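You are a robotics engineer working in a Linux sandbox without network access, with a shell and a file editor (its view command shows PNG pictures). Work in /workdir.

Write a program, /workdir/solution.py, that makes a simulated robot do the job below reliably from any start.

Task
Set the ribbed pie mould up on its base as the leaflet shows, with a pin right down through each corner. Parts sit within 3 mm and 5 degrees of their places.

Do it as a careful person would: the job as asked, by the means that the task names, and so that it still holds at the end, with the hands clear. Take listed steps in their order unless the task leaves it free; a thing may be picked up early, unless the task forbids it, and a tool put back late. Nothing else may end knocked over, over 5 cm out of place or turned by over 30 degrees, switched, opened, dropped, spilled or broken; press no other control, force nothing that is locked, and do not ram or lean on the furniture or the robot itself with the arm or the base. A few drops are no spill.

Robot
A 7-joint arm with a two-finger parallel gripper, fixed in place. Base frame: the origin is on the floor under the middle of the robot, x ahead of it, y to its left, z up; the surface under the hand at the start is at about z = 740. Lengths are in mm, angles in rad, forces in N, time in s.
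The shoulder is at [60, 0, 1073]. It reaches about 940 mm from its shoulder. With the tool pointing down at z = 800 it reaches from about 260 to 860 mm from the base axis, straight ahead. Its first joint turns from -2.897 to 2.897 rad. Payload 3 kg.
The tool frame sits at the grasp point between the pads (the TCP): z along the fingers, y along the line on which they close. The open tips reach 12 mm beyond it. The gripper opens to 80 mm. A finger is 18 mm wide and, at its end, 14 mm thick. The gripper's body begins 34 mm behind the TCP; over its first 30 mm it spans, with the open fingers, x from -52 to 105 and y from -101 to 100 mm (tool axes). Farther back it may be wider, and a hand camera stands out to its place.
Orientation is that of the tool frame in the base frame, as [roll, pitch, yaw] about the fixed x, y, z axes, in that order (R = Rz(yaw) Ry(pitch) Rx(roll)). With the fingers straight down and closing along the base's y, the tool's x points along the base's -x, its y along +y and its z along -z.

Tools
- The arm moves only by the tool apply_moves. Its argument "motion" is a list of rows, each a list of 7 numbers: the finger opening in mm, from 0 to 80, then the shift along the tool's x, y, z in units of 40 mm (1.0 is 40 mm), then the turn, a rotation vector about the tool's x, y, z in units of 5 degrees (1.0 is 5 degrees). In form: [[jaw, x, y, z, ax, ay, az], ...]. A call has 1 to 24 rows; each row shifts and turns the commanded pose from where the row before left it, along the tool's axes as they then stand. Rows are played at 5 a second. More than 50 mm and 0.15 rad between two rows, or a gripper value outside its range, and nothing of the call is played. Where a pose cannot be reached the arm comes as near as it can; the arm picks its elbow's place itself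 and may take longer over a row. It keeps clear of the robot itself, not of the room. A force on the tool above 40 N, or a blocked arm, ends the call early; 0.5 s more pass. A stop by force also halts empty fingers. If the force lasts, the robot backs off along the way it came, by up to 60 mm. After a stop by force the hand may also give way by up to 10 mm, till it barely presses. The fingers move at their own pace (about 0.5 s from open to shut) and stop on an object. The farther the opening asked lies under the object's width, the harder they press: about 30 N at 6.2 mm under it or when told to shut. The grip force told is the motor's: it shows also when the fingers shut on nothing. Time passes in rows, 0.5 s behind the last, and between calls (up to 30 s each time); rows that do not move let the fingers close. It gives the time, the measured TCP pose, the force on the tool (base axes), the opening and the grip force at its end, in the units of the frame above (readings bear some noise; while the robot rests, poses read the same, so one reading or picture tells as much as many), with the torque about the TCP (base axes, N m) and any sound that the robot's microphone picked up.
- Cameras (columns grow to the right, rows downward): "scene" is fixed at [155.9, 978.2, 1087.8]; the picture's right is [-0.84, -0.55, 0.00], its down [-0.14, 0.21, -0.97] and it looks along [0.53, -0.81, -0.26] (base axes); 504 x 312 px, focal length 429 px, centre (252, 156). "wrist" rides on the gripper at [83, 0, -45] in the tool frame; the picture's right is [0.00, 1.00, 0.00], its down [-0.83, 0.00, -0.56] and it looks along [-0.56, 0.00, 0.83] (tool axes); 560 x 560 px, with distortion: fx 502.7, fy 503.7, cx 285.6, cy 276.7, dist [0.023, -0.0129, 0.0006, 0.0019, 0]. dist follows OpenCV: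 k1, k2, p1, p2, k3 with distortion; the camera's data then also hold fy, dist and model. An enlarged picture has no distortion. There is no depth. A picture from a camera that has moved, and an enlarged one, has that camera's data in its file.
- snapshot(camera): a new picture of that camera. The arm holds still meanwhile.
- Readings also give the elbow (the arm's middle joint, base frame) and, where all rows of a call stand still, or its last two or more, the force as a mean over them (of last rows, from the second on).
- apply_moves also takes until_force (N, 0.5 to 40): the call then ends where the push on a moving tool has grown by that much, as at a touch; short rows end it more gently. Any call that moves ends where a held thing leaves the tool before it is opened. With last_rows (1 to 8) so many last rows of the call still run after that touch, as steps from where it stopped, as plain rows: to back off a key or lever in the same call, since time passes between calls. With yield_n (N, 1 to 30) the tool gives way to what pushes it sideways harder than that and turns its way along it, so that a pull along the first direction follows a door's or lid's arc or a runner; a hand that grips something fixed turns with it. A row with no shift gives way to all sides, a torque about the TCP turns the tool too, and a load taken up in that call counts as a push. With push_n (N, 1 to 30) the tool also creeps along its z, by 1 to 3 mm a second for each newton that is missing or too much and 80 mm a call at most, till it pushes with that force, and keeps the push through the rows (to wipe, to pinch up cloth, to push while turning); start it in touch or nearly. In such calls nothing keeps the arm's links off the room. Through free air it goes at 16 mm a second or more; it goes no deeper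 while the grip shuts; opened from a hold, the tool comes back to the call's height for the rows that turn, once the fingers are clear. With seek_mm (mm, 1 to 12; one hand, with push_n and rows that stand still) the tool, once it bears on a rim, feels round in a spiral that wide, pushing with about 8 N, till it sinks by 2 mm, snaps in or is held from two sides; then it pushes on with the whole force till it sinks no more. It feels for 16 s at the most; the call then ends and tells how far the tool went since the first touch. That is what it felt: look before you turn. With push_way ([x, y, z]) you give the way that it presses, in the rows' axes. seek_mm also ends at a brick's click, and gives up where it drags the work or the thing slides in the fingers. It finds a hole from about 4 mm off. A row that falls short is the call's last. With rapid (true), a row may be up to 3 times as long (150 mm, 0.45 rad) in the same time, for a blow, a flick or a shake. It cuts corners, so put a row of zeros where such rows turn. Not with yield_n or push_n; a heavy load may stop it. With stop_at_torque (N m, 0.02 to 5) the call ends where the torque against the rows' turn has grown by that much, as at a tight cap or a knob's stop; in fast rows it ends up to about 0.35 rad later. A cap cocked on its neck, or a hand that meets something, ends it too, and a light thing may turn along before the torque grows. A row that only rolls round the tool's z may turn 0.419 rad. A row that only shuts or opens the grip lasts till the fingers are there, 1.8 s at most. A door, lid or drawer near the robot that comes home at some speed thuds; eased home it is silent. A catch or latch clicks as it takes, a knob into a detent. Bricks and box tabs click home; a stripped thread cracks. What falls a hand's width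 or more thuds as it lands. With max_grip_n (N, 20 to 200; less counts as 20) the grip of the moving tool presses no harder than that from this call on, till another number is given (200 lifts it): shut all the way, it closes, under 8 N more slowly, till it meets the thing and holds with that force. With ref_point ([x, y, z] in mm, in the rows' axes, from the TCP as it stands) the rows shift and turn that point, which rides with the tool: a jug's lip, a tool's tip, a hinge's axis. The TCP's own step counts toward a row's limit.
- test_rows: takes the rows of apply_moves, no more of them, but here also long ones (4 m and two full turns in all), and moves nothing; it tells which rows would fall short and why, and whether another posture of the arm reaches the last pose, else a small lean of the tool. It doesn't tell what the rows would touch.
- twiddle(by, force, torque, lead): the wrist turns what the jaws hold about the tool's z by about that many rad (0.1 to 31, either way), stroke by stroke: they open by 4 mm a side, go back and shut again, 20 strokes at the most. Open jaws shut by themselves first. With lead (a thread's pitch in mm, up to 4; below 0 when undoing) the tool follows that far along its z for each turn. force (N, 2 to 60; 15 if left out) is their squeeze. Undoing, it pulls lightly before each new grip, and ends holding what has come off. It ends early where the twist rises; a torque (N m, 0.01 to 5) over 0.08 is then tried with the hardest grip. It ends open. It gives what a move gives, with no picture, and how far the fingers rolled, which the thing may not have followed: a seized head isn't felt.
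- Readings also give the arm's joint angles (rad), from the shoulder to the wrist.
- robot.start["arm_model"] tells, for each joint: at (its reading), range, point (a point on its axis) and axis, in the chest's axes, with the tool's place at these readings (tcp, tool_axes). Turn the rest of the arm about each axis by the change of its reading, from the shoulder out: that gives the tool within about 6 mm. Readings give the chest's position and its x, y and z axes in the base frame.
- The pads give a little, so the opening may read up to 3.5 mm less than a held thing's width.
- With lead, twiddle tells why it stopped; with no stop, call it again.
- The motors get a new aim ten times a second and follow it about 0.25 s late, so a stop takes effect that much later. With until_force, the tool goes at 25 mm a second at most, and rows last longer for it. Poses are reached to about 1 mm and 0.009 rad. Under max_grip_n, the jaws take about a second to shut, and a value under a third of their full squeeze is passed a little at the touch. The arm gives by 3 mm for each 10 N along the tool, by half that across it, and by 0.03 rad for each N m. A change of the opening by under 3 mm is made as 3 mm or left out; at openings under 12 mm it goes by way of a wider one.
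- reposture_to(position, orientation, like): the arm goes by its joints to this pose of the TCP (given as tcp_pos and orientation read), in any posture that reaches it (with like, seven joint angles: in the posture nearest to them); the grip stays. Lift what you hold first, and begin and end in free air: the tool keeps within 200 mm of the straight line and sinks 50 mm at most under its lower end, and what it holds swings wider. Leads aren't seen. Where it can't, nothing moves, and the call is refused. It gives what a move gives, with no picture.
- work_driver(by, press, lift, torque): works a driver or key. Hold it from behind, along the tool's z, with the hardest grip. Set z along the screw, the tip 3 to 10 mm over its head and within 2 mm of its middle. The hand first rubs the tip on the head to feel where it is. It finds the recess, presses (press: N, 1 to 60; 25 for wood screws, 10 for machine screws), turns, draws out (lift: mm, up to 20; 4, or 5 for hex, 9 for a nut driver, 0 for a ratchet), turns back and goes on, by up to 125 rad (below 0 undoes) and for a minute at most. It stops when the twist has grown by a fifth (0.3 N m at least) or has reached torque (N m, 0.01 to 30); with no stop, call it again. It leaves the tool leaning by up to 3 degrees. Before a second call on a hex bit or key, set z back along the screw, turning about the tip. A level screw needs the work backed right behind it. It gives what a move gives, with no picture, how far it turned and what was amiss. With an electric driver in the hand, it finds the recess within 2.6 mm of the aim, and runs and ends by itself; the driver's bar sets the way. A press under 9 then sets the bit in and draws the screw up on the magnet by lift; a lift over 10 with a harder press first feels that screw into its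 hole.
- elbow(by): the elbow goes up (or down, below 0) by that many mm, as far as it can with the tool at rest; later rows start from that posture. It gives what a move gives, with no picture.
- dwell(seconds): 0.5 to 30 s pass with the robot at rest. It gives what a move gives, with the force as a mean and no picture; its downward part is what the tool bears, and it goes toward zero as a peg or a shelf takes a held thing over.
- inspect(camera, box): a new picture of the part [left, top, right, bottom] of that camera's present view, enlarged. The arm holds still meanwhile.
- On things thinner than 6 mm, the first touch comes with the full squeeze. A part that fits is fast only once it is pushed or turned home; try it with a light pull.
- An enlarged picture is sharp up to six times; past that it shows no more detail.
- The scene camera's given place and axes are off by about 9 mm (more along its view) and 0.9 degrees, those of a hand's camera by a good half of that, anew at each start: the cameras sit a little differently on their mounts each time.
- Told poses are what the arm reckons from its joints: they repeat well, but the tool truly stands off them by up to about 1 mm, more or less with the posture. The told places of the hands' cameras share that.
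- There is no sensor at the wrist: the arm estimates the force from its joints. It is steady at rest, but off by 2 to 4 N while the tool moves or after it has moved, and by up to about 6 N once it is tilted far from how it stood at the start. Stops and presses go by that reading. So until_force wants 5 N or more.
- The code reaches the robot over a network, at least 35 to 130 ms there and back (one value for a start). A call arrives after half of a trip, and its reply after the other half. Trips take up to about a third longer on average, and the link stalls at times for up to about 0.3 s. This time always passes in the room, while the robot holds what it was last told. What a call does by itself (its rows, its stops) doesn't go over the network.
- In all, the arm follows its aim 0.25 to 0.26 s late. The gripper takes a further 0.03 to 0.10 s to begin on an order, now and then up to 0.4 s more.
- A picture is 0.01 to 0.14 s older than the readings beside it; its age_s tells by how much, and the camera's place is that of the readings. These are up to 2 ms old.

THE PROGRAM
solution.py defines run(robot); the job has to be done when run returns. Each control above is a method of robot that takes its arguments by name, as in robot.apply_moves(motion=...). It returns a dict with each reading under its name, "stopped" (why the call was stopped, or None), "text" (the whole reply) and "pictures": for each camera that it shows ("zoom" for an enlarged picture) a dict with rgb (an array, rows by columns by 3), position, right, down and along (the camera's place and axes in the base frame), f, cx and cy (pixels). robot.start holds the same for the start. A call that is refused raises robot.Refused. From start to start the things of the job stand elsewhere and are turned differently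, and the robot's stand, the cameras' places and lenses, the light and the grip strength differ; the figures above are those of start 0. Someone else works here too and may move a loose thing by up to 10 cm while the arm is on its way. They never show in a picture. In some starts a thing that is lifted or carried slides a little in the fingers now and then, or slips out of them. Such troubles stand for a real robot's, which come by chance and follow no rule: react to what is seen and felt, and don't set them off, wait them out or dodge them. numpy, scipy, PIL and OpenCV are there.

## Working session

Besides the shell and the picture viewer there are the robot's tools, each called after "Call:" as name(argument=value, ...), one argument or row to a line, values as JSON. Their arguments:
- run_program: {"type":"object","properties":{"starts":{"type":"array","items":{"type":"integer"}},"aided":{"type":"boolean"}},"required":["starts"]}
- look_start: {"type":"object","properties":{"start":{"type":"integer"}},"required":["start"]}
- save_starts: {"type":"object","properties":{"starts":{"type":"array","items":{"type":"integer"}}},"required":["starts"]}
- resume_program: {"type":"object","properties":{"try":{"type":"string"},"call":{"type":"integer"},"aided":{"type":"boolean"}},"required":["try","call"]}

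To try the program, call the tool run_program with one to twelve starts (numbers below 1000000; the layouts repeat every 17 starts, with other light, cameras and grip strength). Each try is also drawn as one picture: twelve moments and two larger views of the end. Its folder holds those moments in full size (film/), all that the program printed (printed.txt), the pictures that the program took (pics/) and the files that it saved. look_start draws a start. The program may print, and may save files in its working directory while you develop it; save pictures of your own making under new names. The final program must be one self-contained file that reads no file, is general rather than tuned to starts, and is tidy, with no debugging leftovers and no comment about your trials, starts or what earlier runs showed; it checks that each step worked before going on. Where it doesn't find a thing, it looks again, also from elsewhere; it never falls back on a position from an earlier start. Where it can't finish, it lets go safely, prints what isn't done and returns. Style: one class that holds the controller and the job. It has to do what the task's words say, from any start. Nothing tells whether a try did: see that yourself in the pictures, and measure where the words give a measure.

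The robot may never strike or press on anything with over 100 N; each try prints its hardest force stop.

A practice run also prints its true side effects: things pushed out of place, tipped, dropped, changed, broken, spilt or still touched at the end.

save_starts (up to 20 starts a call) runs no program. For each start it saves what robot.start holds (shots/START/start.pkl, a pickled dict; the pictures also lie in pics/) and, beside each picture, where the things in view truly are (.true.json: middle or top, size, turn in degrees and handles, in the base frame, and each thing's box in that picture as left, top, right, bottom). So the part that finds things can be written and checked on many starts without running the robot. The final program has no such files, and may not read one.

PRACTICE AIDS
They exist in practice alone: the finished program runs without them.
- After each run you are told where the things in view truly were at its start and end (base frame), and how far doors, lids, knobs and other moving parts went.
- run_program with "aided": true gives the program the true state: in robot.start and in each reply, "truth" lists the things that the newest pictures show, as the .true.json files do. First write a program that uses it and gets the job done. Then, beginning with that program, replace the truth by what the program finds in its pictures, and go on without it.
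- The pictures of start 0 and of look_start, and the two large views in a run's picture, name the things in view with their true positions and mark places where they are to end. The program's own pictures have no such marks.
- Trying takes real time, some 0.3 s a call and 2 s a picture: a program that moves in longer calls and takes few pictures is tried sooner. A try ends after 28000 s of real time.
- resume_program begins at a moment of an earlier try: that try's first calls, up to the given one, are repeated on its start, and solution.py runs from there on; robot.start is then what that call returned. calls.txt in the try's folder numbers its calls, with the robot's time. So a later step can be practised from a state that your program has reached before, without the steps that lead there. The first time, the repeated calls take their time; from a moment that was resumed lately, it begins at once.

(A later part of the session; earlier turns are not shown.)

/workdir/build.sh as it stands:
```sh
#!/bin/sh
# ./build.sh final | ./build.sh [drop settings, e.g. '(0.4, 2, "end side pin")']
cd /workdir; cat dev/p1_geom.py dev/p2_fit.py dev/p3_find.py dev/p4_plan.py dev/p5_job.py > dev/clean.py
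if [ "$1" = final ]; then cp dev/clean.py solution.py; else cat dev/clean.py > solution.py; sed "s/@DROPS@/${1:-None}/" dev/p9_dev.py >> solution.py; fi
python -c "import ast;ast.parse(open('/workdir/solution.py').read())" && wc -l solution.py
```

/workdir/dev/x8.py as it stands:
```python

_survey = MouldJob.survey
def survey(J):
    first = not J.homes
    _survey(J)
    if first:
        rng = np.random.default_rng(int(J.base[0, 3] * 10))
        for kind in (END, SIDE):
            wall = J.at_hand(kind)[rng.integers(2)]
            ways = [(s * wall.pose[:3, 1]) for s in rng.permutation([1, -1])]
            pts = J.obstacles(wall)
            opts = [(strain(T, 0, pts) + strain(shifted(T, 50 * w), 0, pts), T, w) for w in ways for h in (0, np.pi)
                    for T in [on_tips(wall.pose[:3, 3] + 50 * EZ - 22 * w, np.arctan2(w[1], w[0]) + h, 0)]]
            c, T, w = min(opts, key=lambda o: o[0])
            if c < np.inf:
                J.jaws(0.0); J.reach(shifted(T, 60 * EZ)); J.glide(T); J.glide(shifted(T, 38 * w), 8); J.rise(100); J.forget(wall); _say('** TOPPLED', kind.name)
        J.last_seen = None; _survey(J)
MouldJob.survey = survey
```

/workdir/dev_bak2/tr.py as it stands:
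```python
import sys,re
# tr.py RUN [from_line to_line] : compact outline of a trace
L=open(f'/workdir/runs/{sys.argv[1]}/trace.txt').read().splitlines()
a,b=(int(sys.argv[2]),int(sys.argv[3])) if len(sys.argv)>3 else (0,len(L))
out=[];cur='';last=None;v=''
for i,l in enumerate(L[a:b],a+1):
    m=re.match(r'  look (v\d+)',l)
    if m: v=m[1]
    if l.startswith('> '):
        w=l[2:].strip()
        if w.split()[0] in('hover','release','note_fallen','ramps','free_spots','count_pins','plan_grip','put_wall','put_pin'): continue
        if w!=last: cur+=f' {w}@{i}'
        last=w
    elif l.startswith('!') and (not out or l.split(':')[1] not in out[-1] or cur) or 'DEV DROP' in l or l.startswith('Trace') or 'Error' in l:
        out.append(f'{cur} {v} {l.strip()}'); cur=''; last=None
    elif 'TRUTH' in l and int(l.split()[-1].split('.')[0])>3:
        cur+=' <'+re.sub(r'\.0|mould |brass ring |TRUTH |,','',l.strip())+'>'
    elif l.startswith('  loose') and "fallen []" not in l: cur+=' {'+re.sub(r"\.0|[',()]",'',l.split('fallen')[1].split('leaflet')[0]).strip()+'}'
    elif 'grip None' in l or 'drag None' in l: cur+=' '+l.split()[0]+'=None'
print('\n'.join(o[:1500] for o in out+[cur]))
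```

```bash
cd /workdir && sed -n 521,1060p dev/p5_job.py
```

```text
        if not there:
            self.forget(part)
            raise RuntimeError(f"the {part.kind.name} is not where it was")

    def take(self, plan):
        """Grips a part as planned and lifts it."""
        part, grip, flat = plan.part, plan.grip, lies(plan.part.pose)
        self.jaw = plan.opening
        self.reach(shifted(part.pose @ grip.hand, 90 * EZ))
        self.remeasure(part)
        free = not self.glide(shifted(part.pose @ grip.hand, 30 * EZ), 12, until_force=10)
        if free:
            self.remeasure(part)
            if flat:
                free = self.touch_down(part.pose @ grip.hand, 5, 0.5 * (part.kind is not PIN)) < 3
            else:
                free = not self.glide(part.pose @ grip.hand, 12, until_force=10)
        if not free:
            self.forget(part)
            raise RuntimeError(f"the fingers met something on their way to the {part.kind.name}")
        if not flat:
            self.remeasure(part)
            self.settle(part.pose @ grip.hand, np.zeros((1, 3)), 0.6, 0)
        slack = inv(part.pose @ grip.hand) @ self.tool
        self.forget(part)
        self.lift(part.kind, shifted(grip.held, -slack[:3, 3] * (1, 0, 1)), plan.width)

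    def lift(self, kind, taken, width):
        """Shuts the jaws on a part that sits so between them and is at most this wide there, and lifts it."""
        self.jaws(0.0)
        if not (kind.thickness if kind is PIN else width) - 2.5 < self.opening < width + 1.5:
            raise RuntimeError(f"the fingers did not close on the {kind.name}")
        flat = lies(self.tool @ taken)
        if kind is PIN and not flat:
            taken = spun(taken, self.opening)
        self.held = Record(kind=kind, pose=taken, taken=taken, width=self.opening + 0.5, tries=0, felt=False)
        self.last_seen = None
        up = EZ if flat else (self.tool @ taken)[:3, 2]
        self.glide(shifted(self.tool, 35 * up), 10)
        self.glide(shifted(self.tool, (70 if kind is PIN else 50) * up))

    def take_one(self, kind, parts, places):
        plan = parts and self.plan_grip(parts, places)
        if not plan:
            raise RuntimeError(f"the {kind.name} is {'out of reach' if parts else 'not where it was'}")
        self.take(plan)

    def review(self, wall):
        """Looks at a standing wall and its surroundings once more."""
        middle = wall.pose[:3, 3] + 40 * EZ
        headings = azimuth(middle) + np.array([0, 45, -45]) * DEG
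        view = self.look_at(middle, 340, headings[np.abs(np.sin(headings - yaw_of(wall.pose))) > 0.6], (14, 7, 0, -7))
        self.forget(wall)
        self.note_holder([view])
        self.note_walls([view])

    def pick(self, kind):
        """Takes the handiest of the standing parts of this kind, but first any that stands at the base."""
        def choice():
            return [part for part in self.at_hand(kind) if self.base_gap(part) < 15] or self.at_hand(kind)

        if not self.at_hand(kind):
            self.fallen, self.lifts = [], []
            raise RuntimeError(f"no {kind.name} was found that can be taken")
        if kind is PIN:
            self.count_pins()
        else:
            plan = self.plan_grip(choice(), self.open_slots(kind))
            self.review(plan.part if plan else choice()[0])
        self.take_one(kind, choice(), self.open_slots(kind))

    # ------------------------------------------------------------ putting it in

    def measure_held(self):
        """Measures how the part sits in the hand, where it may have slid down or swung; gives the picture."""
        view, held = self.look(), self.held
        if held.kind is PIN:
            # A slide looks much like a lean.  Unless the pin's reach has been felt, a clear one counts as a slide.
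            guess = view.tool @ spun(held.taken, 0)
            slid = best_fit([view], point_outline, guess, [pose((0, 0, -by)) for by in range(4, 22, 4)],
                            (0, 1, 8, 0.02, 0, 0), (3, 2, 1.2, 0.8), orange)
            if not held.felt and slid.support > 0.6 and (inv(guess) @ slid.pose)[2, 3] < -3.5:
                guess = slid.pose
            found = best_fit([view], point_outline, guess, [pose(turn=(0, lean * DEG, 0)) for lean in both_ways(range(3, 30, 3))],
                             (0.5, 0.7, 0.7, 0.02, 0.03, 0), (2.5, 1.8, 1.2, 0.8), orange, enough=0.62)
        else:
            changes = [inv(held.pose) @ pose(turn=(0, swing * DEG, 0)) @ held.pose @ pose((0, 0, -by))
                       for swing in range(-15, 16, 3) for by in range(0, 22, 3)]
            found = best_fit([view], wall_outline(held.kind), view.tool @ held.pose, changes + [pose(EY), pose(-EY)],
                             (1.5, 0.7, 1.5, 0.01, 0.02, 0.006), (1.5, 0.7, 0.4, 0.25), enough=0.55)
        if found.support > 0.4:
            held.pose = inv(view.tool) @ found.pose
            held.pose = spun(held.pose, held.width) if held.kind is PIN else held.pose
        return view

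    def easiest(self, places, but=None):
        strain, place = easiest(places, self.held.pose, self.held.width + RELEASE_MARGIN, self.obstacles(but))
        if strain == np.inf:
            raise RuntimeError(f"there is no room to put the {self.held.kind.name} down")
        return place

    def holding_at(self, place, above, aside=0.0):
        """The tool pose that has the held part above this place on the base, and aside of it, outward."""
        outward = unit(place[:3, 3] * (1, 1, 0))
        return self.base @ shifted(place, above * EZ + aside * outward) @ inv(self.held.pose)

    def hover(self, above, aside=0.0):
        """Brings the held part over a slot; gives the slot and the part's place on the base."""
        for _ in range(3):
            place = self.easiest(self.open_slots(self.held.kind))
            self.reach(self.holding_at(place.on_base, above, aside))
            if self.track_base(self.measure_held()):
                return place.slot, place.on_base
            self.refind_base()
        raise RuntimeError("the base can't be made out")

    def height_over(self, place):
        return (inv(self.base) @ self.tool @ self.held.pose)[2, 3] - place[2, 3]

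    def release(self):
        width, self.held = self.held.width, None
        self.jaws(min(80.0, width + RELEASE_MARGIN))
        self.rise(30, 10)
        self.rise(50)

    def put_wall(self):
        """Stands the held wall in the groove.  A side comes in from outside, between the tubes of the ends."""
        kind = self.held.kind
        aside = 14.0 if kind is SIDE else 0.0
        slot, place = self.hover(80, aside)
        place = shifted(place, 0.25 * unit(place[:3, 3] * (1, 1, 0)))
        if kind is SIDE:
            tubes = np.concatenate([apply(end.pose, [(-END.span, 0, 20), (END.span, 0, 20)]) for end in self.slots[:2]])
            place[0, 3] = tubes[tubes[:, 1] * place[1, 3] > 0, 0].mean()
        clear = BASE_TOP - GROOVE_FLOOR + 3
        for _ in range(3):
            if self.glide(self.holding_at(place, clear + 4, aside), 12, until_force=10):
                self.rise(8, 4)
                self.measure_held()
                continue
            self.track_base(self.measure_held())
            self.settle(self.holding_at(place, clear, aside), apply(self.held.pose, [(-kind.span, 0, 0), (kind.span, 0, 0)]))
            if not aside or not self.glide(self.holding_at(place, clear), 2, until_force=8):
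                self.rise(-self.height_over(place) - 5, 1, until_force=6)
                if 3 <= self.height_over(place) < clear:
                    self.play([self.tool] * 3, push_n=8, seek_mm=2)
            if self.height_over(place) < 3:
                slot.pose = place
                self.rise(1.0)
                return self.release()
            self.rise(clear + 1 - self.height_over(place), 4)
        self.glide(self.holding_at(place, self.height_over(place), aside), 4)
        raise RuntimeError(f"the {kind.name} did not go into the groove")

    def put_pin(self):
        """Pushes the held pin down through a corner."""
        slot, place = self.hover(WALL_TOP + 40)
        for _ in range(3):
            self.glide(self.holding_at(place, WALL_TOP + 13), 12, until_force=10)
            view = self.measure_held()
            self.track_base(view)
            corner = self.base @ pose((*place[:2, 3], GROOVE_FLOOR + WALL_TOP))
            mouth = fit([view], mouth_outline, corner, (1.5, 1.5, 0.3, 0, 0, 0), (2.5, 1.2, 0.6, 0.3), others=self.load())
            if mouth.support > 0.35:
                place[:2, 3] = apply(inv(self.base), mouth.pose[:3, 3])[:2]
            self.settle(self.holding_at(place, WALL_TOP + 5), apply(self.held.pose, [(0, 0, -PIN_LENGTH)]), 0.4)
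            if not self.rise(7 - self.height_over(place), 3, until_force=10):
                self.rise(-self.height_over(place) - 7, 1, until_force=7)
            height = self.height_over(place)
            if height < 8:
                slot.pose = place
                self.rise(1.0)
                return self.release()
            if height > WALL_TOP - 8:
                # Where the point met the top of the corner tells how far down the pin really reaches.
                slide = (inv(self.held.taken) @ self.held.pose)[2, 3] + WALL_TOP - 1 - height
                self.held.taken, self.held.felt = self.held.taken @ pose((0, 0, slide)), True
            self.rise(max(WALL_TOP + 8 - height, 10), 8)
        raise RuntimeError("the pin did not go down through the corner")

    def put_in(self):
        self.held.tries += 1
        if self.held.kind is PIN:
            self.put_pin()
        else:
            self.put_wall()
        self.check()

    # ------------------------------------------------------------ putting things right

    def set_aside(self):
        """Puts the held part down where it can wait."""
        kind, flat = self.held.kind, lies(self.tool @ self.held.pose)
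        try:
            place = self.easiest(self.ramps(kind) if flat else self.free_spots(kind))
        except RuntimeError:
            return self.let_go()
        for aside in (0, 2, -2):
            self.reach(shifted(place.pose @ inv(self.held.pose), (45 if kind is PIN and not flat else 85) * EZ))
            view = self.look() if flat else self.measure_held()
            if kind is PIN and not flat:
                change = inv(self.holder.pose) @ place.pose
                self.track_holder(view)
                place.pose = self.holder.pose @ change
            if down := self.touch_down(place.pose @ pose((aside, 0, 0)) @ inv(self.held.pose)) < 4:
                break
        self.release()
        self.last_seen = place.pose[:3, 3]
        if down:
            (self.fallen if flat else self.loose).append(Record(kind=kind, pose=place.pose))

    def let_go(self):
        """Lowers the held part, however it hangs, onto a free bit of the table and opens the hand."""
        points = self.obstacles()
        spots = [self.base[:3, 3] + far * level(turn * DEG) for far in (160, 230) for turn in range(0, 360, 20)]
        spot = min(spots, key=lambda spot: strain(hand(spot + 30 * EZ, azimuth(spot)), 40, points) + self.far_out(spot)
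                   - min(140, length(points - spot).min()) / 15)
        self.reach(hand(spot + 170 * EZ, azimuth(spot)))
        self.rise(-170, 4, until_force=8)
        self.release()
        self.last_seen = spot

    def take_out(self, near):
        """Takes one of the parts that came last out of the mould again, the nearest to this point."""
        kind = self.fitted()[-1].kind
        slot = min((slot for slot in self.fitted() if slot.kind is kind),
                   key=lambda slot: length(apply(self.base, slot.place[:3, 3]) - near))
        part, slot.pose = Record(kind=kind, pose=self.base @ slot.pose), None
        self.loose.append(part)
        self.take_one(kind, [part], self.free_spots(kind))

    def clear_away(self, wall):
        """Moves a standing wall to where it is less in the way."""
        self.review(wall)
        walls = [part for part in self.at_hand(wall.kind) if length(part.pose[:3, 3] - wall.pose[:3, 3]) < 30]
        self.take_one(wall.kind, walls, self.free_spots(wall.kind))
        self.set_aside()

    def make_room(self, spot):
        """Sets the standing wall aside that is nearest to the spot, or what holds it; tells whether one was near."""
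        distance, wall = min(((gap(thing.pose, thing.kind.boxes, [spot]), thing) for thing in self.things()
                              if thing.kind in (END, SIDE) and not lies(thing.pose)),
                             key=lambda option: option[0], default=(np.inf, None))
        if distance > 130:
            return False
        if self.held:
            self.set_aside()
        elif any(wall is part for part in self.loose):
            self.clear_away(wall)
        else:
            self.take_out(spot)
            self.set_aside()
        return True

    def ramps(self, kind, but=None):
        """Places where a part can lie with its foot toward an edge of the base, to be swung up about that edge."""
        points, places = cloud(self.things(but)), []
        for side, along, run in product(range(4), (0, 25, -25), (8,) if kind is PIN else (28, 60)):
            angle = yaw_of(self.base) + side * np.pi / 2
            out = level(angle)
            edge = self.base[:3, 3] + BASE_HALF[side % 2] * out + along * np.cross(EZ, out)
            at_edge, start = (lying(kind, edge + (kind.foot + by) * out + kind.rest * EZ, angle + np.pi / 2) for by in (0, run))
            place = Record(pose=start, out=out, run=run, cost=abs(along) / 50 + self.far_out(edge + (run + 85) * out))
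            if kind is PIN:
                place.pose = start @ pose((0, 0, -PIN_LENGTH), (-5 * DEG, 0, 0)) @ pose((0, 0, PIN_LENGTH))
            else:
                place.scoop = min(scoops(kind, edge, out, run, points), key=lambda scoop: scoop.cost)
                place.cost += place.scoop.cost
            if place.cost < np.inf and min(gap(T, kind.boxes, points) for T in (at_edge, place.pose)) > 8:
                places.append(place)
        return places

    def swing_up(self, place, across, up, degrees):
        """Pushes a lying part against the base's edge and swings it up, so far along an arc with these half axes.

        A hand that holds the part straightens up on the way.  Gives the pose in which the edge was met.
        """
        if not self.glide(shifted(self.tool, -(place.run + 20) * place.out), 2, until_force=8):
            raise RuntimeError("the base's edge was not met")
        start, lift = self.tool, 0.4 * up
        self.play([start] * 4 + straight(start, shifted(start, lift * EZ), 1.6), push_n=8,
                  push_way=(-place.out @ start[:3, :3]).tolist())
        lean, heading = lean_and_heading(start)
        hinge = start[:3, 3] - across * place.out
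        rest = (self.tool[:3, 3] - hinge) @ place.out
        angles = np.linspace(np.arcsin(lift / up), degrees * DEG, round(degrees / 4.3))
        poses = [pose(hinge + rest * share * place.out + up * np.sin(angle) * EZ, lean * (share if self.held else 1))
                 @ hand((0, 0, 0), heading) for angle, share in zip(angles, np.cos(angles) / np.cos(angles[0]))]
        if self.play(poses[1:], until_force=20):
            raise RuntimeError("the part jammed on its way up")
        return start

    def raise_pin(self, place):
        """Lets the held pin, which lies at the base's edge, turn upright between the pads."""
        ring, reach = self.held.pose[:3, 3], PIN_LENGTH * np.cos(RING_SKEW)
        turned = inv(hand((0, 0, 0), lean_and_heading(self.tool)[1])) @ upright((0, 0, 0), yaw_of(place.pose))
        self.swing_up(place, reach - SHAFT_R, reach, 90)
        self.held.pose = shifted(turned, ring)
        self.glide(shifted(self.tool, 30 * place.out + 8 * EZ), 10)
        view = self.look()
        leans = [pose(turn=(tilt * DEG, skew, 0)) for tilt in both_ways((0, 8, 16)) for skew in both_ways((0, RING_SKEW))]
        found = best_fit([view], pin_outline, view.tool @ self.held.pose, leans,
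                         (1.5, 2, 1.5, 0.1, 0.06, 0.02), (4, 2, 1.2, 0.6), orange, enough=0.7)
        if found.support < 0.45:
            self.let_go()
            raise RuntimeError("the pin did not stand up")
        self.held.pose = self.held.taken = spun(inv(view.tool) @ found.pose, self.held.width)
        self.rise(95)

    def raise_wall(self, place):
        """Lets go of the held wall, which lies at the base's edge, scoops it up by its bead and grips it upright."""
        kind, scoop = self.held.kind, place.scoop
        self.release()
        self.jaw = SCOOP_OPENING
        self.reach(shifted(scoop.hand, 60 * EZ))
        if self.touch_down(scoop.hand, ease=0.7) > 4:
            raise RuntimeError(f"the fingers did not get behind the {kind.name}")
        start = self.swing_up(place, 52, 57, 50)
        self.glide(shifted(start, 34 * EZ - 29 * place.out), 2.5, until_force=15)
        self.lift(kind, scoop.held, kind.thickness)
        self.glide(shifted(hand((0, 0, 0), lean_and_heading(self.tool)[1]), self.tool[:3, 3] + 15 * EZ))
        view = self.look()
        shifts = [pose((x, 0, z)) for x in both_ways((0, 3, 6)) for z in range(-12, 7, 3)]
        found = best_fit([view], wall_outline(kind), view.tool @ scoop.held, shifts, (2, 0.7, 2, 0.02, 0.04, 0.01),
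                         (2.5, 1.2, 0.6, 0.3))
        if found.support < 0.4:
            return self.set_aside()
        self.held.pose = inv(view.tool) @ found.pose

    def stand_up(self, plan):
        """Takes a fallen part to the base's edge and raises it there, so that it ends upright in the hand."""
        kind = plan.part.kind
        self.take(plan)
        if not lies(plan.part.pose):
            return
        if kind is PIN and self.lacks_walls():
            return self.let_go()
        place = self.easiest(self.ramps(kind))
        self.reach(shifted(place.pose @ inv(self.held.pose), 85 * EZ))
        self.touch_down(place.pose @ inv(self.held.pose))
        self.last_seen = place.pose[:3, 3]
        if kind is PIN:
            self.raise_pin(place)
        else:
            self.raise_wall(place)

    def plan_lift(self, part):
        return self.plan_grip([part], self.ramps(part.kind, but=part) if lies(part.pose) else self.open_slots(part.kind))

    def best_stroke(self, part, strokes_on):
        """The first of the fewest strokes that should leave a fallen part where it can be lifted; or None.

        A stroke has a start, a way (by), the pose in which it should leave the part (end), and the points that it
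        moves, with the room that they need.  None is tried twice.
        """
        ramps, others, points = self.ramps(part.kind, but=part), self.things(but=part), self.obstacles(but=part)
        fences = others + [Record(kind=BASE, pose=self.base)]
        farthest = max(3, self.far_out(middle_of(part)))
        routes = [Record(kind=part.kind, pose=part.pose, cost=0, first=None)]
        for _ in range(5):
            longer = {}
            for route in routes:
                for stroke in strokes_on(route, others):
                    end = Record(kind=part.kind, pose=stroke.end, first=route.first or stroke)
                    end.cost = route.cost + stroke.cost + length(stroke.by) / 100 + (out := self.far_out(middle_of(end)))
                    tried = any(length(old.start - stroke.start) < 6 and length(old.by - stroke.by) < 12 for old in self.strokes)
                    if out < farthest and not tried and all(keeps_off(fences, at, stroke.by, room) for at, room in stroke.moved):
                        longer.setdefault((*middle_of(end)[:2] // 20, yaw_of(end.pose) // 0.5), end)
            routes = sorted(longer.values(), key=lambda end: end.cost - min(120, length(points - middle_of(end)).min()) / 12)[:40]
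            if plans := [plan for end in routes if (plan := self.plan_grip([end], ramps, part))]:
                return min(plans, key=lambda plan: plan.cost + plan.part.cost).part.first
        return None

    def laid_flat(self, part, by, head):
        """The pose of a fallen part, moved so and laid on the table with its top in the direction head."""
        return lying(part.kind, np.r_[(middle_of(part) + by)[:2], self.table + part.kind.rest],
                     np.arctan2(head[1], head[0]) + np.pi / 2)

    def rake_strokes(self, part, others):
        """Yields strokes with a held pin's point on a fallen pin.

        Caught in the crook under its ring, the pin follows and trails its shaft.  Farther down it is only pushed aside.
        """
        ring, axis = part.pose[:3, 3], part.pose[:3, 2]
        heading, low = np.arctan2(axis[1], axis[0]), (self.table + 4) * EZ
        walls = [thing for thing in others if thing.kind in (END, SIDE)]
        for side, aside, (down, angle, far) in product((1, -1), (8, 5.5), RAKE_STROKES):
            start = self.floor(ring - down * axis - side * aside * level(heading + np.pi / 2))
            by = far * level(heading + side * angle * DEG)
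            trail = 2 * np.arctan(np.tan(angle * DEG / 2) * np.exp(-far / 65)) if down < 20 else angle * DEG
            end = self.laid_flat(part, by * (down < 50), level(heading + side * (angle * DEG - trail)))
            moved = [(start * (1, 1, 0) + low, 5)] + [(ring * (1, 1, 0) + low, 10)] * (down < 50)
            if (-3 < (ring - down * axis - start)[2] < 35 and keeps_off(walls, start + 30 * EZ, 0 * EZ, 3)
                    and all(spare_reach(hand(at + 80 * EZ, azimuth(at))) > -25 for at in (start, start + by))):
                yield Record(start=start, by=by, end=end, moved=moved, cost=down / 10 + 8 / aside)

    def rake(self, part, stroke):
        """Makes the stroke with the point of a pin that stood in the holder or, failing that, in the mould."""
        if not self.held and self.at_hand(PIN):
            self.pick(PIN)
        elif not self.held:
            self.take_out(stroke.start)
        leans = [np.zeros(3)] + [12 * DEG * level(turn * DEG) for turn in range(0, 360, 45)]
        places = [Record(pose=pose(stroke.start, lean) @ upright(PIN_LENGTH * EZ, turn * DEG), cost=5 * length(lean))
                  for lean in leans for turn in range(0, 360, 30)]
        points = self.obstacles(but=part)
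        for place in places:
            place.cost += strain(shifted(place.pose, stroke.by) @ inv(self.held.pose), self.held.width, points)
        place = self.easiest(places, part)
        self.reach(shifted(place.pose, 105 * EZ) @ inv(self.held.pose))
        self.measure_held()
        for nudge in (0, 2, -2, 4):
            goal = shifted(place.pose, nudge * unit(stroke.by)) @ inv(self.held.pose)
            self.glide(shifted(goal, 14 * EZ), 12, until_force=10)
            self.settle(shifted(goal, 14 * EZ), apply(self.held.pose, [(0, 0, -PIN_LENGTH)]), 0.6)
            if (above := self.touch_down(goal, ease=1.3)) < 3.3:
                break
        self.forget(part)
        self.last_seen = apply(stroke.end, (0, 0, -30))
        stations = []
        for share in np.linspace(0, 1, int(length(stroke.by) / 3)):
            step = self.floor(stroke.start + share * stroke.by, 6)[2] - stroke.start[2] - min(0, above)
            stations.append(shifted(self.tool, share * stroke.by + step * (step < -4) * EZ))
        self.play([T for a, b in zip(stations, stations[1:]) for T in straight(a, b, 4)], until_force=8)
        self.glide(shifted(self.tool, 8 * EZ - 2 * unit(stroke.by)), 4)
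        self.rise(100)
        self.note_pin_near(self.last_seen)

    def drag_strokes(self, part, others):
        """Yields strokes with the fingertips on a fallen wall."""
        start, head, points = middle_of(part), part.pose[:3, 2], cloud(others)
        plate = apply(self.laid_flat(part, 0, head), [(x, 0, z) for x in np.linspace(-1, 1, 9) * part.kind.span for z in (3, 31, 59)])
        poses = [on_tips(start + 2 * EZ, turn * DEG, pitch) for turn in range(0, 360, 30) for pitch in FLAT_PITCHES]
        costs = [strain(T, 0, points) + strain(shifted(T, 60 * EZ), 0, points) for T in poses]
        for turn, far in product(range(0, 360, 20), (50, 100, 160)):
            by = far * level(turn * DEG)
            cost, T = min(((cost + strain(shifted(T, by), 0, points), T) for cost, T in zip(costs, poses) if cost < np.inf),
                          key=lambda option: option[0], default=(np.inf, None))
            if cost < np.inf:
                yield Record(start=start, by=by, end=self.laid_flat(part, by, head), moved=[(plate, 6)], cost=cost / 4, hand=T)

    def drag(self, part, stroke):
        self.jaws(0.0)
        self.reach(shifted(stroke.hand, 90 * EZ))
        self.forget(part)
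        if self.touch_down(stroke.hand) < 6:
            self.play([self.tool] * 3 + straight(self.tool, shifted(self.tool, stroke.by), 5), push_n=6,
                      push_way=(-self.tool[2, :3]).tolist())
            self.last_seen = self.last_seen + stroke.by
        self.rise(90)

    def rescue(self, part):
        """Takes the next step with a fallen part: stands it up, draws it clear or makes room; tells whether it did."""
        spot = middle_of(part)
        in_the_way = self.off_base(spot) < 40
        if part.kind is PIN and self.lacks_walls() and not in_the_way:
            return False
        strokes_on, make_stroke = (self.rake_strokes, self.rake) if part.kind is PIN else (self.drag_strokes, self.drag)
        if sum(length(old - spot) < 15 for old in self.lifts) < 2 and (plan := self.plan_lift(part)):
            if self.held:
                return False
            self.lifts.append(spot)
            self.stand_up(plan)
        elif stroke := self.best_stroke(part, strokes_on):
            self.strokes.append(stroke)
            make_stroke(part, stroke)
        elif part.kind is PIN:
            return in_the_way and self.make_room(spot)
        else:
            return self.make_room(spot if self.ramps(part.kind, but=part) else self.base[:3, 3])
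        return True

    def regroup(self):
        """After a setback: lifts the hand clear and looks the mould over."""
        if self.tool[2, 3] < self.table + 150:
            if not self.held:
                self.jaws(min(80.0, self.opening + RELEASE_MARGIN))
            self.rise(self.table + 150 - self.tool[2, 3], 12)
        if self.base is not None:
            view = self.check()
            if PIN in self.unseen():
                seats = [self.seated(slot, view) for slot in self.empty(PIN)]
                self.loose += [Record(kind=PIN, pose=self.base @ seat) for seat in seats if seat is not None]

    # ------------------------------------------------------------ the whole

    def advance(self):
        """Takes the next step toward the finished mould."""
        if self.base is None:
            self.calibrate()
        kind = next(kind for kind in ORDER if self.empty(kind))
        blocked = any(slot.kind.rank > kind.rank for slot in self.fitted())
        if self.unseen() and (self.last_seen is not None or not (self.held or self.at_hand(kind))):
            self.seek()
        if self.held:
            sound = self.held.tries < 2 and not lies(self.tool @ self.held.pose)
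            if sound and self.held.kind is PIN and any(self.rescue(part) for part in self.fallen if part.kind is PIN):
                return
            if sound and self.held.kind is kind and not blocked:
                self.put_in()
            else:
                self.set_aside()
        elif blocked:
            self.take_out(apply(self.base, self.empty(kind)[0].place[:3, 3]))
        elif strays := [part for part in self.loose if part.kind is not PIN and self.base_gap(part) < 15
                        and (part.kind is not kind or any(other.kind is not PIN for other in self.fallen))]:
            self.clear_away(strays[0])
        elif not any(self.rescue(part) for part in self.fallen):
            self.pick(kind)

    def run(self):
        setbacks, troubled = 0, False
        for _ in range(MOST_STEPS):
            try:
                if troubled:
                    troubled = False
                    self.regroup()
                if setbacks >= MOST_SETBACKS or len(self.fitted()) == len(self.slots):
                    break
                self.advance()
            except (RuntimeError, self.robot.Refused) as trouble:
                print(f"Setback: {trouble}.")
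                setbacks, troubled = setbacks + 1, True
        for way in (self.set_aside, self.let_go, self.release):
            with suppress(RuntimeError, self.robot.Refused):
                if self.held:
                    way()
        left = [f"{len(self.empty(kind))} {kind.name}(s)" for kind in ORDER if self.empty(kind)]
        print(f"Not done: {', '.join(left)} not in place." if left else "The mould is set up.")


def run(robot):
    MouldJob(robot).run()
```

```bash
cd /workdir && cat dev/p9_dev.py && ./build.sh && python dev/names.py && cat dev/x8.py >> solution.py
```

```text
# ---- development trace
import os, pickle, time, traceback, sys
_fit = fit
_state = Record(job=None, n=0, seen={}, drop=None, drops=0, lifts=0)
DROPS = @DROPS@
def _r(x, k=2): return np.round(np.asarray(x, float), k).tolist()
def _say(*a):
    with open('trace.txt', 'a') as f: print(*a, file=f)
def _log(f, who, views, outline, guess):
    D = inv(guess) @ f.pose; v = views[0]
    _say(f'   fit {who} v{getattr(v, "n", "?")} {outline.__qualname__.split(".")[0]} sup {f.support:.2f} n {len(f.hits)} d', _r(D[:3, 3]), _r(turn_of(D) / DEG), 'eff', _r(f.effort, 1))
    if hasattr(v, 'n'):
        if not hasattr(v, 'drawn'): v.drawn = v.rgb.astype(np.uint8).copy()
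        for p, h in zip(project(v, apply(f.pose, f.points)), f.hits):
            if np.abs(p).max() < 2000: cv2.circle(v.drawn, tuple(np.int32(p * 16)), 14, (0, 255, 0) if h > 0.4 else (255, 0, 255), -1, cv2.LINE_AA, 4)
        cv2.imwrite(f'fit_{v.n:03d}.jpg', v.drawn[..., ::-1])
def fit(views, outline, guess, *a, **k):
    f = _fit(views, outline, guess, *a, **k); who = sys._getframe(1).f_code.co_name
    if who not in ('walls_in', 'fit_mount', 'holder_in', '<listcomp>', 'best_fit', 'lying_in', 'fallen_pin'): _log(f, who, views, outline, guess)
    return f
_best_fit = best_fit
def best_fit(views, outline, guess, *a, **k):
    f = _best_fit(views, outline, guess, *a, **k); _log(f, sys._getframe(1).f_code.co_name, views, outline, guess); return f
_fallen_pin = fallen_pin
def fallen_pin(views, z, others):
    f = _fallen_pin(views, z, others)
    if f:
        for v in views: _log(_fit([v], pin_outline, f.pose, (0.01,) * 3 + (0, 0, 0), (0.8,), brass, others), 'fallen_pin', [v], pin_outline, f.pose)
    _say('  PIN', f and ('centre', _r(apply(f.pose, (0, 0, -33)), 1), 'tilt', _r(np.arccos(f.pose[2, 2]) / DEG, 0), 'roll', _r(np.arcsin(f.pose[2, 0]) / DEG, 0), 'sup', _r(f.support)))
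    return f
class _Proxy:
    def __init__(s, robot): s.r = robot; s.start = robot.start; s.Refused = robot.Refused; s.calls = 0
    def __getattr__(s, name):
        def call(**k):
            if name == 'apply_moves' and _state.drop is not None and _state.job.held:
                rows = k['motion']
                if _state.drop < len(rows):
                    i = _state.drop; _state.drop = None; _say('  ** DEV DROP at row', i)
                    w = min(80, _state.job.held.width + 14); more = (rows + [[0] * 7] * 3)[i:i + 3]
                    if i: getattr(s.r, name)(motion=rows[:i - 5]) if i > 16 else None
                    k = dict(motion=(rows[i - 5:i] if i > 16 else rows[:i]) + [[w] + r[1:] for r in more] + [[0] * 7] * 5)
                else: _state.drop -= len(rows)
            if s.calls > 800: raise KeyError('dev call cap')
            d = getattr(s.r, name)(**k); s.calls += 1
            if name == 'apply_moves':
                fr = sys._getframe(1); names = []
                while fr and len(names) < 6:
                    if fr.f_code.co_name not in ('play', 'call', 'wrapped'): names.append(fr.f_code.co_name)
                    fr = fr.f_back
                _say(f'  #{s.calls} t{d["time_s"]} {"<".join(names[:2])} rows {len(k["motion"])}', d['tcp_pos'], 'F', d['ft_force'], 'op', d['opening'], 'q', _r(d['joint angles'], 1), ('STOP ' + str(d['stopped'])[:60]) if d['stopped'] else '',
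                     ' | '.join(l for l in d['text'].splitlines() if any(w in l.lower() for w in ('sound', 'heard', 'short', 'thud', 'click'))))
            elif d.get('truth'):
                _state.truth = d['truth']
                for x in d['truth']:
                    old = _state.seen.setdefault(x['name'], [])
                    if all(length(np.array(x['centre']) - o) > 4 for o in old):
                        old.append(np.array(x['centre']))
                        if x['centre'][2] < 800 and (s.calls > 45 or len(old) > {'brass ring pin': 4, 'mould end': 2, 'mould side': 2}.get(x['name'], 1)): _say('  TRUTH', x['name'], x['centre'], x['yaw'], x['tilt'])
            return d
        return call
def _parts(parts): return [(t.kind.name, _r(middle_of(t), 0)) for t in parts]
def _wrap(name):
    orig = getattr(MouldJob, name)
    def wrapped(self, *a, **k):
        _state.job = self; t0 = time.process_time()
        if name in ('plan_grip', 'ramps') and 'best_stroke' in (sys._getframe(1).f_code.co_name, sys._getframe(2).f_code.co_name): return orig(self, *a, **k)
        _say(f'> {name}', *[getattr(x, 'name', getattr(getattr(x, 'kind', None), 'name', '')) for x in a])
        if name == 'take':
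            _state.lifts += 1; _state.drop = None
            rng = np.random.default_rng(int(abs(self.base[0, 3]) * 1000) + _state.lifts)
            if DROPS and _state.drops < DROPS[1] and rng.random() < DROPS[0] and a[0].part.kind.name in DROPS[2]:
                _state.drop = int(rng.integers(3, 20)); _state.drops += 1
        try: r = orig(self, *a, **k)
        except RuntimeError as e: _say(f'! {name}: {e}'); raise
        if name == 'calibrate': _say('  mount', _r(self.mount[:3, 3]), _r(turn_of(self.mount) / DEG), 'base', _r(self.base[:3, 3]), _r(yaw_of(self.base) / DEG))
        if name in ('survey', 'seek', 'regroup', 'stand_up', 'rake'): _say('  loose', _parts(self.loose), 'fallen', _parts(self.fallen), 'leaflet', self.leaflet is not None)
        if name == 'plan_grip':
            T = r and r.part.pose @ r.grip.hand
            _say('  grip', r and (_r(T[:3, 3], 0), _r(r.grip.hand[:3, 3]), 'lean', _r(lean_and_heading(T)[0] / DEG, 0), 'reach', _r(spare_reach(T)), 'op', r.opening), 'cpu', _r(time.process_time() - t0, 1))
        if name in ('ramps', 'free_spots'): _say('  n', len(r), 'cpu', _r(time.process_time() - t0, 1))
        if name == 'best_stroke': _say(' ', a[1].__name__[:4], r and (_r(r.start, 0), _r(r.by, 0), 'ring ->', _r(r.end[:3, 3], 0)), 'cpu', _r(time.process_time() - t0, 1))
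        if name in ('release', 'swing_up'): _state.drop = None
        if name == 'check':
            for s in self.fitted(): _say('  seat', _r((s.pose - s.place)[:3, 3]), _r(wrap(yaw_of(s.pose) - yaw_of(s.place), np.pi) / DEG), 'tilt', _r(s.pose[:2, 2] / DEG))
        return r
    setattr(MouldJob, name, wrapped)
for _n in ('calibrate survey seek plan_grip pick take hover put_wall put_pin check release refind_base stand_up swing_up best_stroke drag '
           'raise_wall raise_pin clear_away make_room measure_askew take_out set_aside regroup note_fallen_pins note_fallen_walls rake let_go look_round ramps free_spots count_pins').split(): _wrap(_n)
_look, _settle, _height = MouldJob.look, MouldJob.settle, MouldJob.height_over
def look(self):
    v = _look(self); _state.n += 1; v.n = _state.n
    with open('views.pkl', 'ab') as f:
        pickle.dump(dict(n=v.n, call=self.robot.calls, told=v.told, pose=v.pose, tool=v.tool, opening=v.opening, f=v.f, c=v.c, dist=v.dist, png=cv2.imencode('.png', v.rgb.astype(np.uint8))[1],
                         base=self.base, held=self.held and (self.held.kind.name, self.held.pose), slots=[s.pose for s in self.slots], truth=getattr(_state, 'truth', None),
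                         things=[(t.kind.name, t.pose) for t in self.around()]), f)
    _say(f'  look v{v.n} #{self.robot.calls}')
    if self.held:
        k = self.held.kind; c = apply(v.tool @ self.held.pose, (0, 0, -33 if k is PIN else 30.9))
        near = [x for x in getattr(_state, 'truth', None) or [] if k.name in x['name'] and length(x['centre'] - c) < 40]
        for x in near: _say('   inhand truth-est', _r((x['centre'] - c) @ (v.tool @ self.held.pose)[:3, :3], 1), 'tilt', x['tilt'], 'yaw', _r(wrap(x['yaw'] - yaw_of(v.tool @ self.held.pose) / DEG, 180), 1))
    return v
def settle(self, goal, points, *a):
    _settle(self, goal, points, *a); _say('   settled', _r(apply(self.tool, points) - apply(goal, points)))
def height_over(self, place):
    h = _height(self, place); _say('   height', _r(h), 'xy', _r((inv(self.base) @ self.tool @ self.held.pose - place)[:2, 3])); return h
MouldJob.look, MouldJob.settle, MouldJob.height_over = look, settle, height_over
def run(robot):
    t0 = time.process_time()
    try: MouldJob(_Proxy(robot)).run()
    except Exception as e: _say(traceback.format_exc()); print('EXC', repr(e))
    tr = getattr(_state, 'truth', None) or []
    b = [x for x in tr if x['name'] == 'mould base']
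    if b:
        B = upright(np.array(b[0]['centre']) - (0, 0, 4), b[0]['yaw'] * DEG); out = []
        for name, want, yaw in (('mould end', (90, 0, 34), 90), ('mould side', (0, 36, 34), 0), ('brass ring pin', (90, 36, 47), 0)):
            for x in tr:
                if x['name'] == name: out.append((length(np.abs(apply(inv(B), x['centre'])) - want), abs(wrap(x['yaw'] - b[0]['yaw'] - yaw, 180)), x['tilt']))
        good = sum(e < 2.5 and a < 4 and t < 4 for e, a, t in out)
        msg = f'SCORE {good}/8 worst {_r(np.max(out, 0), 1) if out else None}'; _say(msg); print(msg)
    _say('cpu', round(time.process_time() - t0)); print('dev drops', _state.drops)
2162 solution.py
undefined []
unused ['FINGER_HALF', '_', '__init__']
self undefined set() unused {'run', '__init__'}
long lines [656, 1046, 1939]
```

Call:
run_program(
  starts=[0,1,2,5,8,10],
  aided=true,
)

```text
start 0: the program ran to its end; ended at 1979 s after 801 calls; force stops 1, the hardest at 40 N; side effects: pm end1 is still touched; picture: runs/038_start0/film.png
truly, at the start (base frame, mm): mould base middle [560.0, 241.0, 744.0], turned -21.0 degrees; mould end middle [440.0, 73.0, 771.0], turned -92.0 degrees; mould side middle [533.0, 512.0, 771.0], turned -56.0 degrees; mould end middle [580.0, 19.0, 771.0], turned -94.0 degrees; mould side middle [705.0, 503.0, 771.0], turned -89.0 degrees; brass ring pin middle [675.0, 61.0, 790.0], turned -77.0 degrees; brass ring pin middle [686.0, 18.0, 790.0], turned -77.0 degrees; brass ring pin middle [695.0, -26.0, 790.0], turned -77.0 degrees; brass ring pin middle [706.0, -70.0, 790.0], turned -77.0 degrees
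truly, at the end (base frame, mm): mould base middle [563.0, 241.0, 744.0], turned -21.0 degrees; mould end middle [440.0, 73.0, 771.0], turned -92.0 degrees; mould side middle [533.0, 512.0, 771.0], turned -56.0 degrees; mould end middle [401.0, 305.0, 831.0], turned -112.0 degrees; mould side middle [705.0, 503.0, 771.0], turned -89.0 degrees; brass ring pin middle [675.0, 61.0, 790.0], turned -77.0 degrees; brass ring pin middle [686.0, 18.0, 790.0], turned -77.0 degrees; brass ring pin middle [695.0, -26.0, 790.0], turned -77.0 degrees; brass ring pin middle [706.0, -70.0, 790.0], turned -77.0 degrees; pin holder middle [690.0, -6.0, 758.0], turned -77.0 degrees
Setback: the fingers did not close on the end.
Setback: the fingers did not close on the end.
Setback: the fingers did not close on the end.
Setback: the fingers did not close on the end.
Setback: the fingers did not close on the end.
Setback: the fingers did not close on the end.
Setback: the fingers did not close on the end.
Setback: the fingers did not close on the end.
Setback: the fingers did not close on the end.
Setback: the fingers did not close on the end.
Setback: the fingers did not close on the end.
Setback: the fingers did not close on the end.
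EXC KeyError('dev call cap')
SCORE 0/8 worst [262.4, 68.0, 91.0]
dev drops 0

start 1: the program ran to its end; ended at 686 s after 368 calls; force stops 0; side effects: none; picture: runs/038_start1/film.png
truly, at the start (base frame, mm): mould base middle [619.0, 313.0, 744.0], turned -155.0 degrees; mould end middle [695.0, 57.0, 771.0], turned -92.0 degrees; mould side middle [533.0, 570.0, 771.0], turned -88.0 degrees; mould end middle [556.0, 115.0, 771.0], turned -51.0 degrees; mould side middle [677.0, 538.0, 771.0], turned -85.0 degrees; brass ring pin middle [810.0, 168.0, 790.0], turned -77.0 degrees; brass ring pin middle [821.0, 124.0, 790.0], turned -77.0 degrees; brass ring pin middle [830.0, 80.0, 790.0], turned -77.0 degrees; brass ring pin middle [841.0, 36.0, 790.0], turned -77.0 degrees
truly, at the end (base frame, mm): mould base middle [619.0, 313.0, 744.0], turned -155.0 degrees; mould end middle [701.0, 351.0, 774.0], turned -66.0 degrees; mould side middle [634.0, 281.0, 774.0], turned -156.0 degrees; mould end middle [537.0, 276.0, 774.0], turned 115.0 degrees; mould side middle [605.0, 346.0, 774.0], turned -155.0 degrees; brass ring pin middle [716.0, 318.0, 787.0], turned -155.0 degrees; brass ring pin middle [552.0, 243.0, 787.0], turned 25.0 degrees; brass ring pin middle [523.0, 309.0, 787.0], turned -156.0 degrees; brass ring pin middle [686.0, 384.0, 787.0], turned 25.0 degrees; pin holder middle [825.0, 101.0, 758.0], turned -77.0 degrees; leaflet middle [1056.0, 293.0, 873.0], turned -89.0 degrees
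Setback: the fingers did not close on the end.
The mould is set up.
SCORE 8/8 worst [1.6, 1.0, 2.0]
dev drops 0

start 2: the program ran to its end; ended at 1902 s after 801 calls; force stops 0; side effects: pm end1 is still touched; picture: runs/038_start2/film.png
truly, at the start (base frame, mm): mould base middle [620.0, 324.0, 744.0], turned 177.0 degrees; mould end middle [536.0, 180.0, 771.0], turned -123.0 degrees; mould side middle [455.0, 500.0, 771.0], turned -54.0 degrees; mould end middle [555.0, 60.0, 771.0], turned -64.0 degrees; mould side middle [683.0, 592.0, 771.0], turned -113.0 degrees; brass ring pin middle [676.0, 153.0, 790.0], turned -78.0 degrees; brass ring pin middle [686.0, 109.0, 790.0], turned -78.0 degrees; brass ring pin middle [695.0, 65.0, 790.0], turned -78.0 degrees; brass ring pin middle [706.0, 22.0, 790.0], turned -78.0 degrees; pin holder middle [690.0, 86.0, 758.0], turned -78.0 degrees
truly, at the end (base frame, mm): mould base middle [622.0, 324.0, 744.0], turned 176.0 degrees; mould end middle [536.0, 180.0, 771.0], turned -123.0 degrees; mould side middle [455.0, 500.0, 771.0], turned -54.0 degrees; mould end middle [476.0, 309.0, 758.0], turned -94.0 degrees; mould side middle [683.0, 592.0, 771.0], turned -113.0 degrees; brass ring pin middle [676.0, 153.0, 790.0], turned -78.0 degrees; brass ring pin middle [686.0, 109.0, 790.0], turned -78.0 degrees; brass ring pin middle [695.0, 65.0, 790.0], turned -78.0 degrees; brass ring pin middle [706.0, 22.0, 790.0], turned -78.0 degrees; pin holder middle [690.0, 86.0, 758.0], turned -78.0 degrees
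Setback: the fingers did not close on the end.
Setback: the fingers did not close on the end.
Setback: the fingers did not close on the end.
Setback: the fingers did not close on the end.
Setback: the fingers did not close on the end.
Setback: the fingers did not get behind the end.
Setback: the fingers did not close on the end.
Setback: the fingers did not close on the end.
Setback: the fingers did not close on the end.
Setback: the fingers did not close on the end.
Setback: the fingers did not close on the end.
EXC KeyError('dev call cap')
SCORE 0/8 worst [259.8, 74.0, 91.0]
dev drops 0

start 5: the program ran to its end; ended at 1901 s after 801 calls; force stops 0; side effects: none; picture: runs/038_start5/film.png
truly, at the start (base frame, mm): mould base middle [542.0, 292.0, 744.0], turned 134.0 degrees; mould end middle [502.0, 79.0, 771.0], turned -98.0 degrees; mould side middle [557.0, 590.0, 771.0], turned -105.0 degrees; mould end middle [647.0, 69.0, 771.0], turned -86.0 degrees; mould side middle [645.0, 601.0, 771.0], turned -84.0 degrees; brass ring pin middle [779.0, 129.0, 790.0], turned -117.0 degrees; brass ring pin middle [759.0, 89.0, 790.0], turned -117.0 degrees; brass ring pin middle [738.0, 49.0, 790.0], turned -117.0 degrees; brass ring pin middle [718.0, 9.0, 790.0], turned -117.0 degrees; pin holder middle [747.0, 69.0, 758.0], turned -117.0 degrees
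truly, at the end (base frame, mm): mould base middle [539.0, 289.0, 744.0], turned 133.0 degrees; mould end middle [621.0, 385.0, 746.0], turned 133.0 degrees; mould side middle [557.0, 590.0, 771.0], turned -105.0 degrees; mould end middle [647.0, 69.0, 771.0], turned -86.0 degrees; mould side middle [645.0, 601.0, 771.0], turned -84.0 degrees; pin holder middle [747.0, 69.0, 758.0], turned -117.0 degrees; leaflet middle [972.0, 388.0, 873.0], turned -95.0 degrees
Setback: the fingers did not close on the end.
Setback: the fingers did not close on the end.
Setback: the fingers did not close on the end.
Setback: the fingers did not close on the end.
Setback: the fingers did not close on the end.
Setback: the fingers did not close on the end.
Setback: the fingers did not close on the end.
Setback: the fingers did not close on the end.
Setback: the fingers did not close on the end.
Setback: the fingers did not close on the end.
Setback: the fingers did not close on the end.
Setback: the fingers did not close on the end.
Setback: the fingers did not close on the end.
EXC KeyError('dev call cap')
SCORE 0/8 worst [298.3, 90.0, 91.0]
dev drops 0

start 8: the program ran to its end; ended at 1837 s after 801 calls; force stops 0; side effects: pm side0 is still touched; picture: runs/038_start8/film.png
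truly, at the start (base frame, mm): mould base middle [698.0, 116.0, 744.0], turned -21.0 degrees; mould end middle [428.0, 34.0, 771.0], turned -103.0 degrees; mould side middle [561.0, 373.0, 771.0], turned -86.0 degrees; mould end middle [515.0, -53.0, 771.0], turned -98.0 degrees; mould side middle [640.0, 419.0, 771.0], turned -82.0 degrees; brass ring pin middle [712.0, -43.0, 790.0], turned -86.0 degrees; brass ring pin middle [716.0, -88.0, 790.0], turned -86.0 degrees; brass ring pin middle [718.0, -133.0, 790.0], turned -86.0 degrees; brass ring pin middle [722.0, -177.0, 790.0], turned -86.0 degrees; pin holder middle [716.0, -111.0, 758.0], turned -86.0 degrees
truly, at the end (base frame, mm): mould base middle [712.0, 111.0, 744.0], turned -21.0 degrees; mould end middle [428.0, 34.0, 771.0], turned -103.0 degrees; mould side middle [529.0, 206.0, 747.0], turned -111.0 degrees; mould end middle [554.0, -58.0, 746.0], turned -98.0 degrees; brass ring pin middle [712.0, -43.0, 790.0], turned -86.0 degrees; brass ring pin middle [716.0, -88.0, 790.0], turned -86.0 degrees; brass ring pin middle [718.0, -133.0, 790.0], turned -86.0 degrees; brass ring pin middle [722.0, -177.0, 790.0], turned -86.0 degrees; pin holder middle [716.0, -111.0, 758.0], turned -86.0 degrees; leaflet middle [959.0, 136.0, 873.0], turned -88.0 degrees
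Setback: the side slipped out of the fingers.
Setback: the fingers did not close on the side.
Setback: the fingers did not close on the side.
Setback: the side is not where it was.
Setback: the fingers did not close on the side.
Setback: the fingers did not close on the side.
Setback: the side slipped out of the fingers.
Setback: the fingers did not close on the side.
Setback: the fingers did not close on the side.
Setback: the fingers did not close on the side.
Setback: the fingers did not close on the side.
Setback: the fingers did not close on the side.
Setback: the fingers did not close on the side.
Setback: the fingers did not close on the side.
Setback: the side slipped out of the fingers.
EXC KeyError('dev call cap')
SCORE 0/8 worst [287.2, 88.0, 91.0]
dev drops 0

start 10: the program ran to its end; ended at 1870 s after 801 calls; force stops 0; side effects: pm end1 is still touched; picture: runs/038_start10/film.png
truly, at the start (base frame, mm): mould base middle [698.0, 177.0, 744.0], turned -176.0 degrees; mould end middle [502.0, 3.0, 771.0], turned -74.0 degrees; mould side middle [565.0, 407.0, 771.0], turned -82.0 degrees; mould end middle [546.0, 124.0, 771.0], turned -93.0 degrees; mould side middle [648.0, 444.0, 771.0], turned -85.0 degrees; brass ring pin middle [680.0, -2.0, 790.0], turned -96.0 degrees; brass ring pin middle [677.0, -46.0, 790.0], turned -96.0 degrees; brass ring pin middle [668.0, -136.0, 790.0], turned -96.0 degrees
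truly, at the end (base frame, mm): mould base middle [699.0, 173.0, 744.0], turned -177.0 degrees; mould end middle [502.0, 3.0, 771.0], turned -74.0 degrees; mould side middle [565.0, 407.0, 771.0], turned 97.0 degrees; mould end middle [501.0, 150.0, 746.0], turned 93.0 degrees; mould side middle [648.0, 444.0, 771.0], turned -85.0 degrees; brass ring pin middle [680.0, -2.0, 790.0], turned -96.0 degrees; pin holder middle [673.0, -70.0, 758.0], turned -96.0 degrees
Setback: the fingers did not close on the end.
Setback: the fingers did not close on the side.
Setback: the fingers did not get behind the end.
Setback: the fingers did not get behind the end.
Setback: the fingers did not get behind the end.
Setback: the fingers did not get behind the end.
Setback: the fingers did not get behind the end.
Setback: the fingers did not get behind the end.
Setback: the fingers did not close on the end.
Setback: the fingers did not get behind the end.
Setback: the fingers did not get behind the end.
Setback: the fingers did not get behind the end.
Setback: the fingers did not close on the end.
Setback: the fingers did not close on the end.
EXC KeyError('dev call cap')
SCORE 0/8 worst [274.3, 88.0, 91.0]
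dev drops 0
```

```bash
cd /workdir && python dev/tr.py 038_start0 | head -90
```

```text
 calibrate@1 seek@55 survey@56 <end [540 22 746] -94 91> {[end [541 22 746]]} {[end [541 22 746]]} stand_up@128 take@129 raise_wall@150 swing_up@160 v31 ! raise_wall: the fingers did not close on the end
 regroup@169 check@172 <end [429 320 746] -111 91> seek@179 {[end [429 320 746]]} grip=None drag end@206 seek@214 <end [439 369 746] -111 91> {[end [439 369 746]]} stand_up@240 take@241 raise_wall@259 swing_up@268 v42 ! raise_wall: the fingers did not close on the end
 regroup@276 check@279 <end [418 297 746] -112 91> seek@286 {[end [419 297 746]]} grip=None drag end@313 seek@321 <end [437 395 746] -112 91> {[end [437 396 746]]} stand_up@347 take@348 raise_wall@367 swing_up@376 v53 ! raise_wall: the fingers did not close on the end
 regroup@384 check@387 seek@393 {[end [420 300 746]]} grip=None drag end@420 seek@428 <end [412 348 746] -113 91> {[end [413 348 746]]} stand_up@454 take@455 raise_wall@473 swing_up@482 v64 ! raise_wall: the fingers did not close on the end
 regroup@490 check@493 seek@499 {[end [416 298 746]]} grip=None drag end@526 seek@534 <end [380 268 746] -111 91> {[end [379 268 746]]} stand_up@558 take@559 raise_wall@578 swing_up@587 v75 ! raise_wall: the fingers did not close on the end
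 regroup@595 check@598 <end [424 294 746] -112 91> seek@605 {[end [425 294 746]]} grip=None drag end@632 seek@640 <end [441 391 746] -112 91> {[end [441 392 746]]} stand_up@666 take@667 raise_wall@686 swing_up@695 v86 ! raise_wall: the fingers did not close on the end
 regroup@703 check@706 seek@712 {[end [420 297 746]]} grip=None drag end@739 seek@748 <end [449 452 746] -112 91> {[end [449 453 746]]} stand_up@774 take@775 raise_wall@793 swing_up@802 v97 ! raise_wall: the fingers did not close on the end
 regroup@810 check@813 seek@819 {[end [419 295 746]]} grip=None drag end@846 seek@854 <end [371 211 746] -111 91> {[end [371 211 746]]} stand_up@879 take@880 raise_wall@899 swing_up@908 v108 ! raise_wall: the fingers did not close on the end
 regroup@916 check@919 seek@925 {[end [419 297 746]]} grip=None drag end@952 seek@960 <end [429 344 746] -110 91> {[end [430 344 746]]} grip=None drag end@988 seek@996 <end [455 386 746] -111 91> {[end [455 386 746]]} stand_up@1022 take@1023 raise_wall@1042 swing_up@1051 v123 ! raise_wall: the fingers did not close on the end
 regroup@1059 check@1062 seek@1068 {[end [426 295 746]]} grip=None drag end@1095 seek@1103 <end [403 337 746] -111 91> {[end [402 337 746]]} stand_up@1129 take@1130 raise_wall@1149 swing_up@1158 v134 ! raise_wall: the fingers did not close on the end
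 regroup@1166 check@1169 seek@1175 {[end [426 296 747]]} grip=None drag end@1202 seek@1210 <end [377 211 746] -111 91> {[end [378 211 746]]} stand_up@1235 take@1236 raise_wall@1255 swing_up@1264 v145 ! raise_wall: the fingers did not close on the end
 regroup@1272 check@1275 seek@1281 {[end [421 296 746]]} grip=None drag end@1308 seek@1316 <end [396 254 746] -111 91> {[end [396 254 746]]} grip=None drag end@1344 seek@1352 {[end [414 351 746]]} stand_up@1377 take@1378 raise_wall@1397 swing_up@1406 v160 ! raise_wall: the fingers did not close on the end
 regroup@1414 check@1417 seek@1423 {[end [422 294 747]]} grip=None drag end@1450 seek@1458 <end [414 343 746] -110 91> {[end [414 344 746]]} drag end@1482 seek@1490 <end [452 374 746] -110 91> {[end [452 374 746]]} drag end@1514 seek@1522 <end [443 423 746] -110 91> {[end [443 423 746]]} stand_up@1548 take@1549 v179 Traceback (most recent call last):
 v179 if s.calls > 800: raise KeyError('dev call cap')
 v179 KeyError: 'dev call cap'
```

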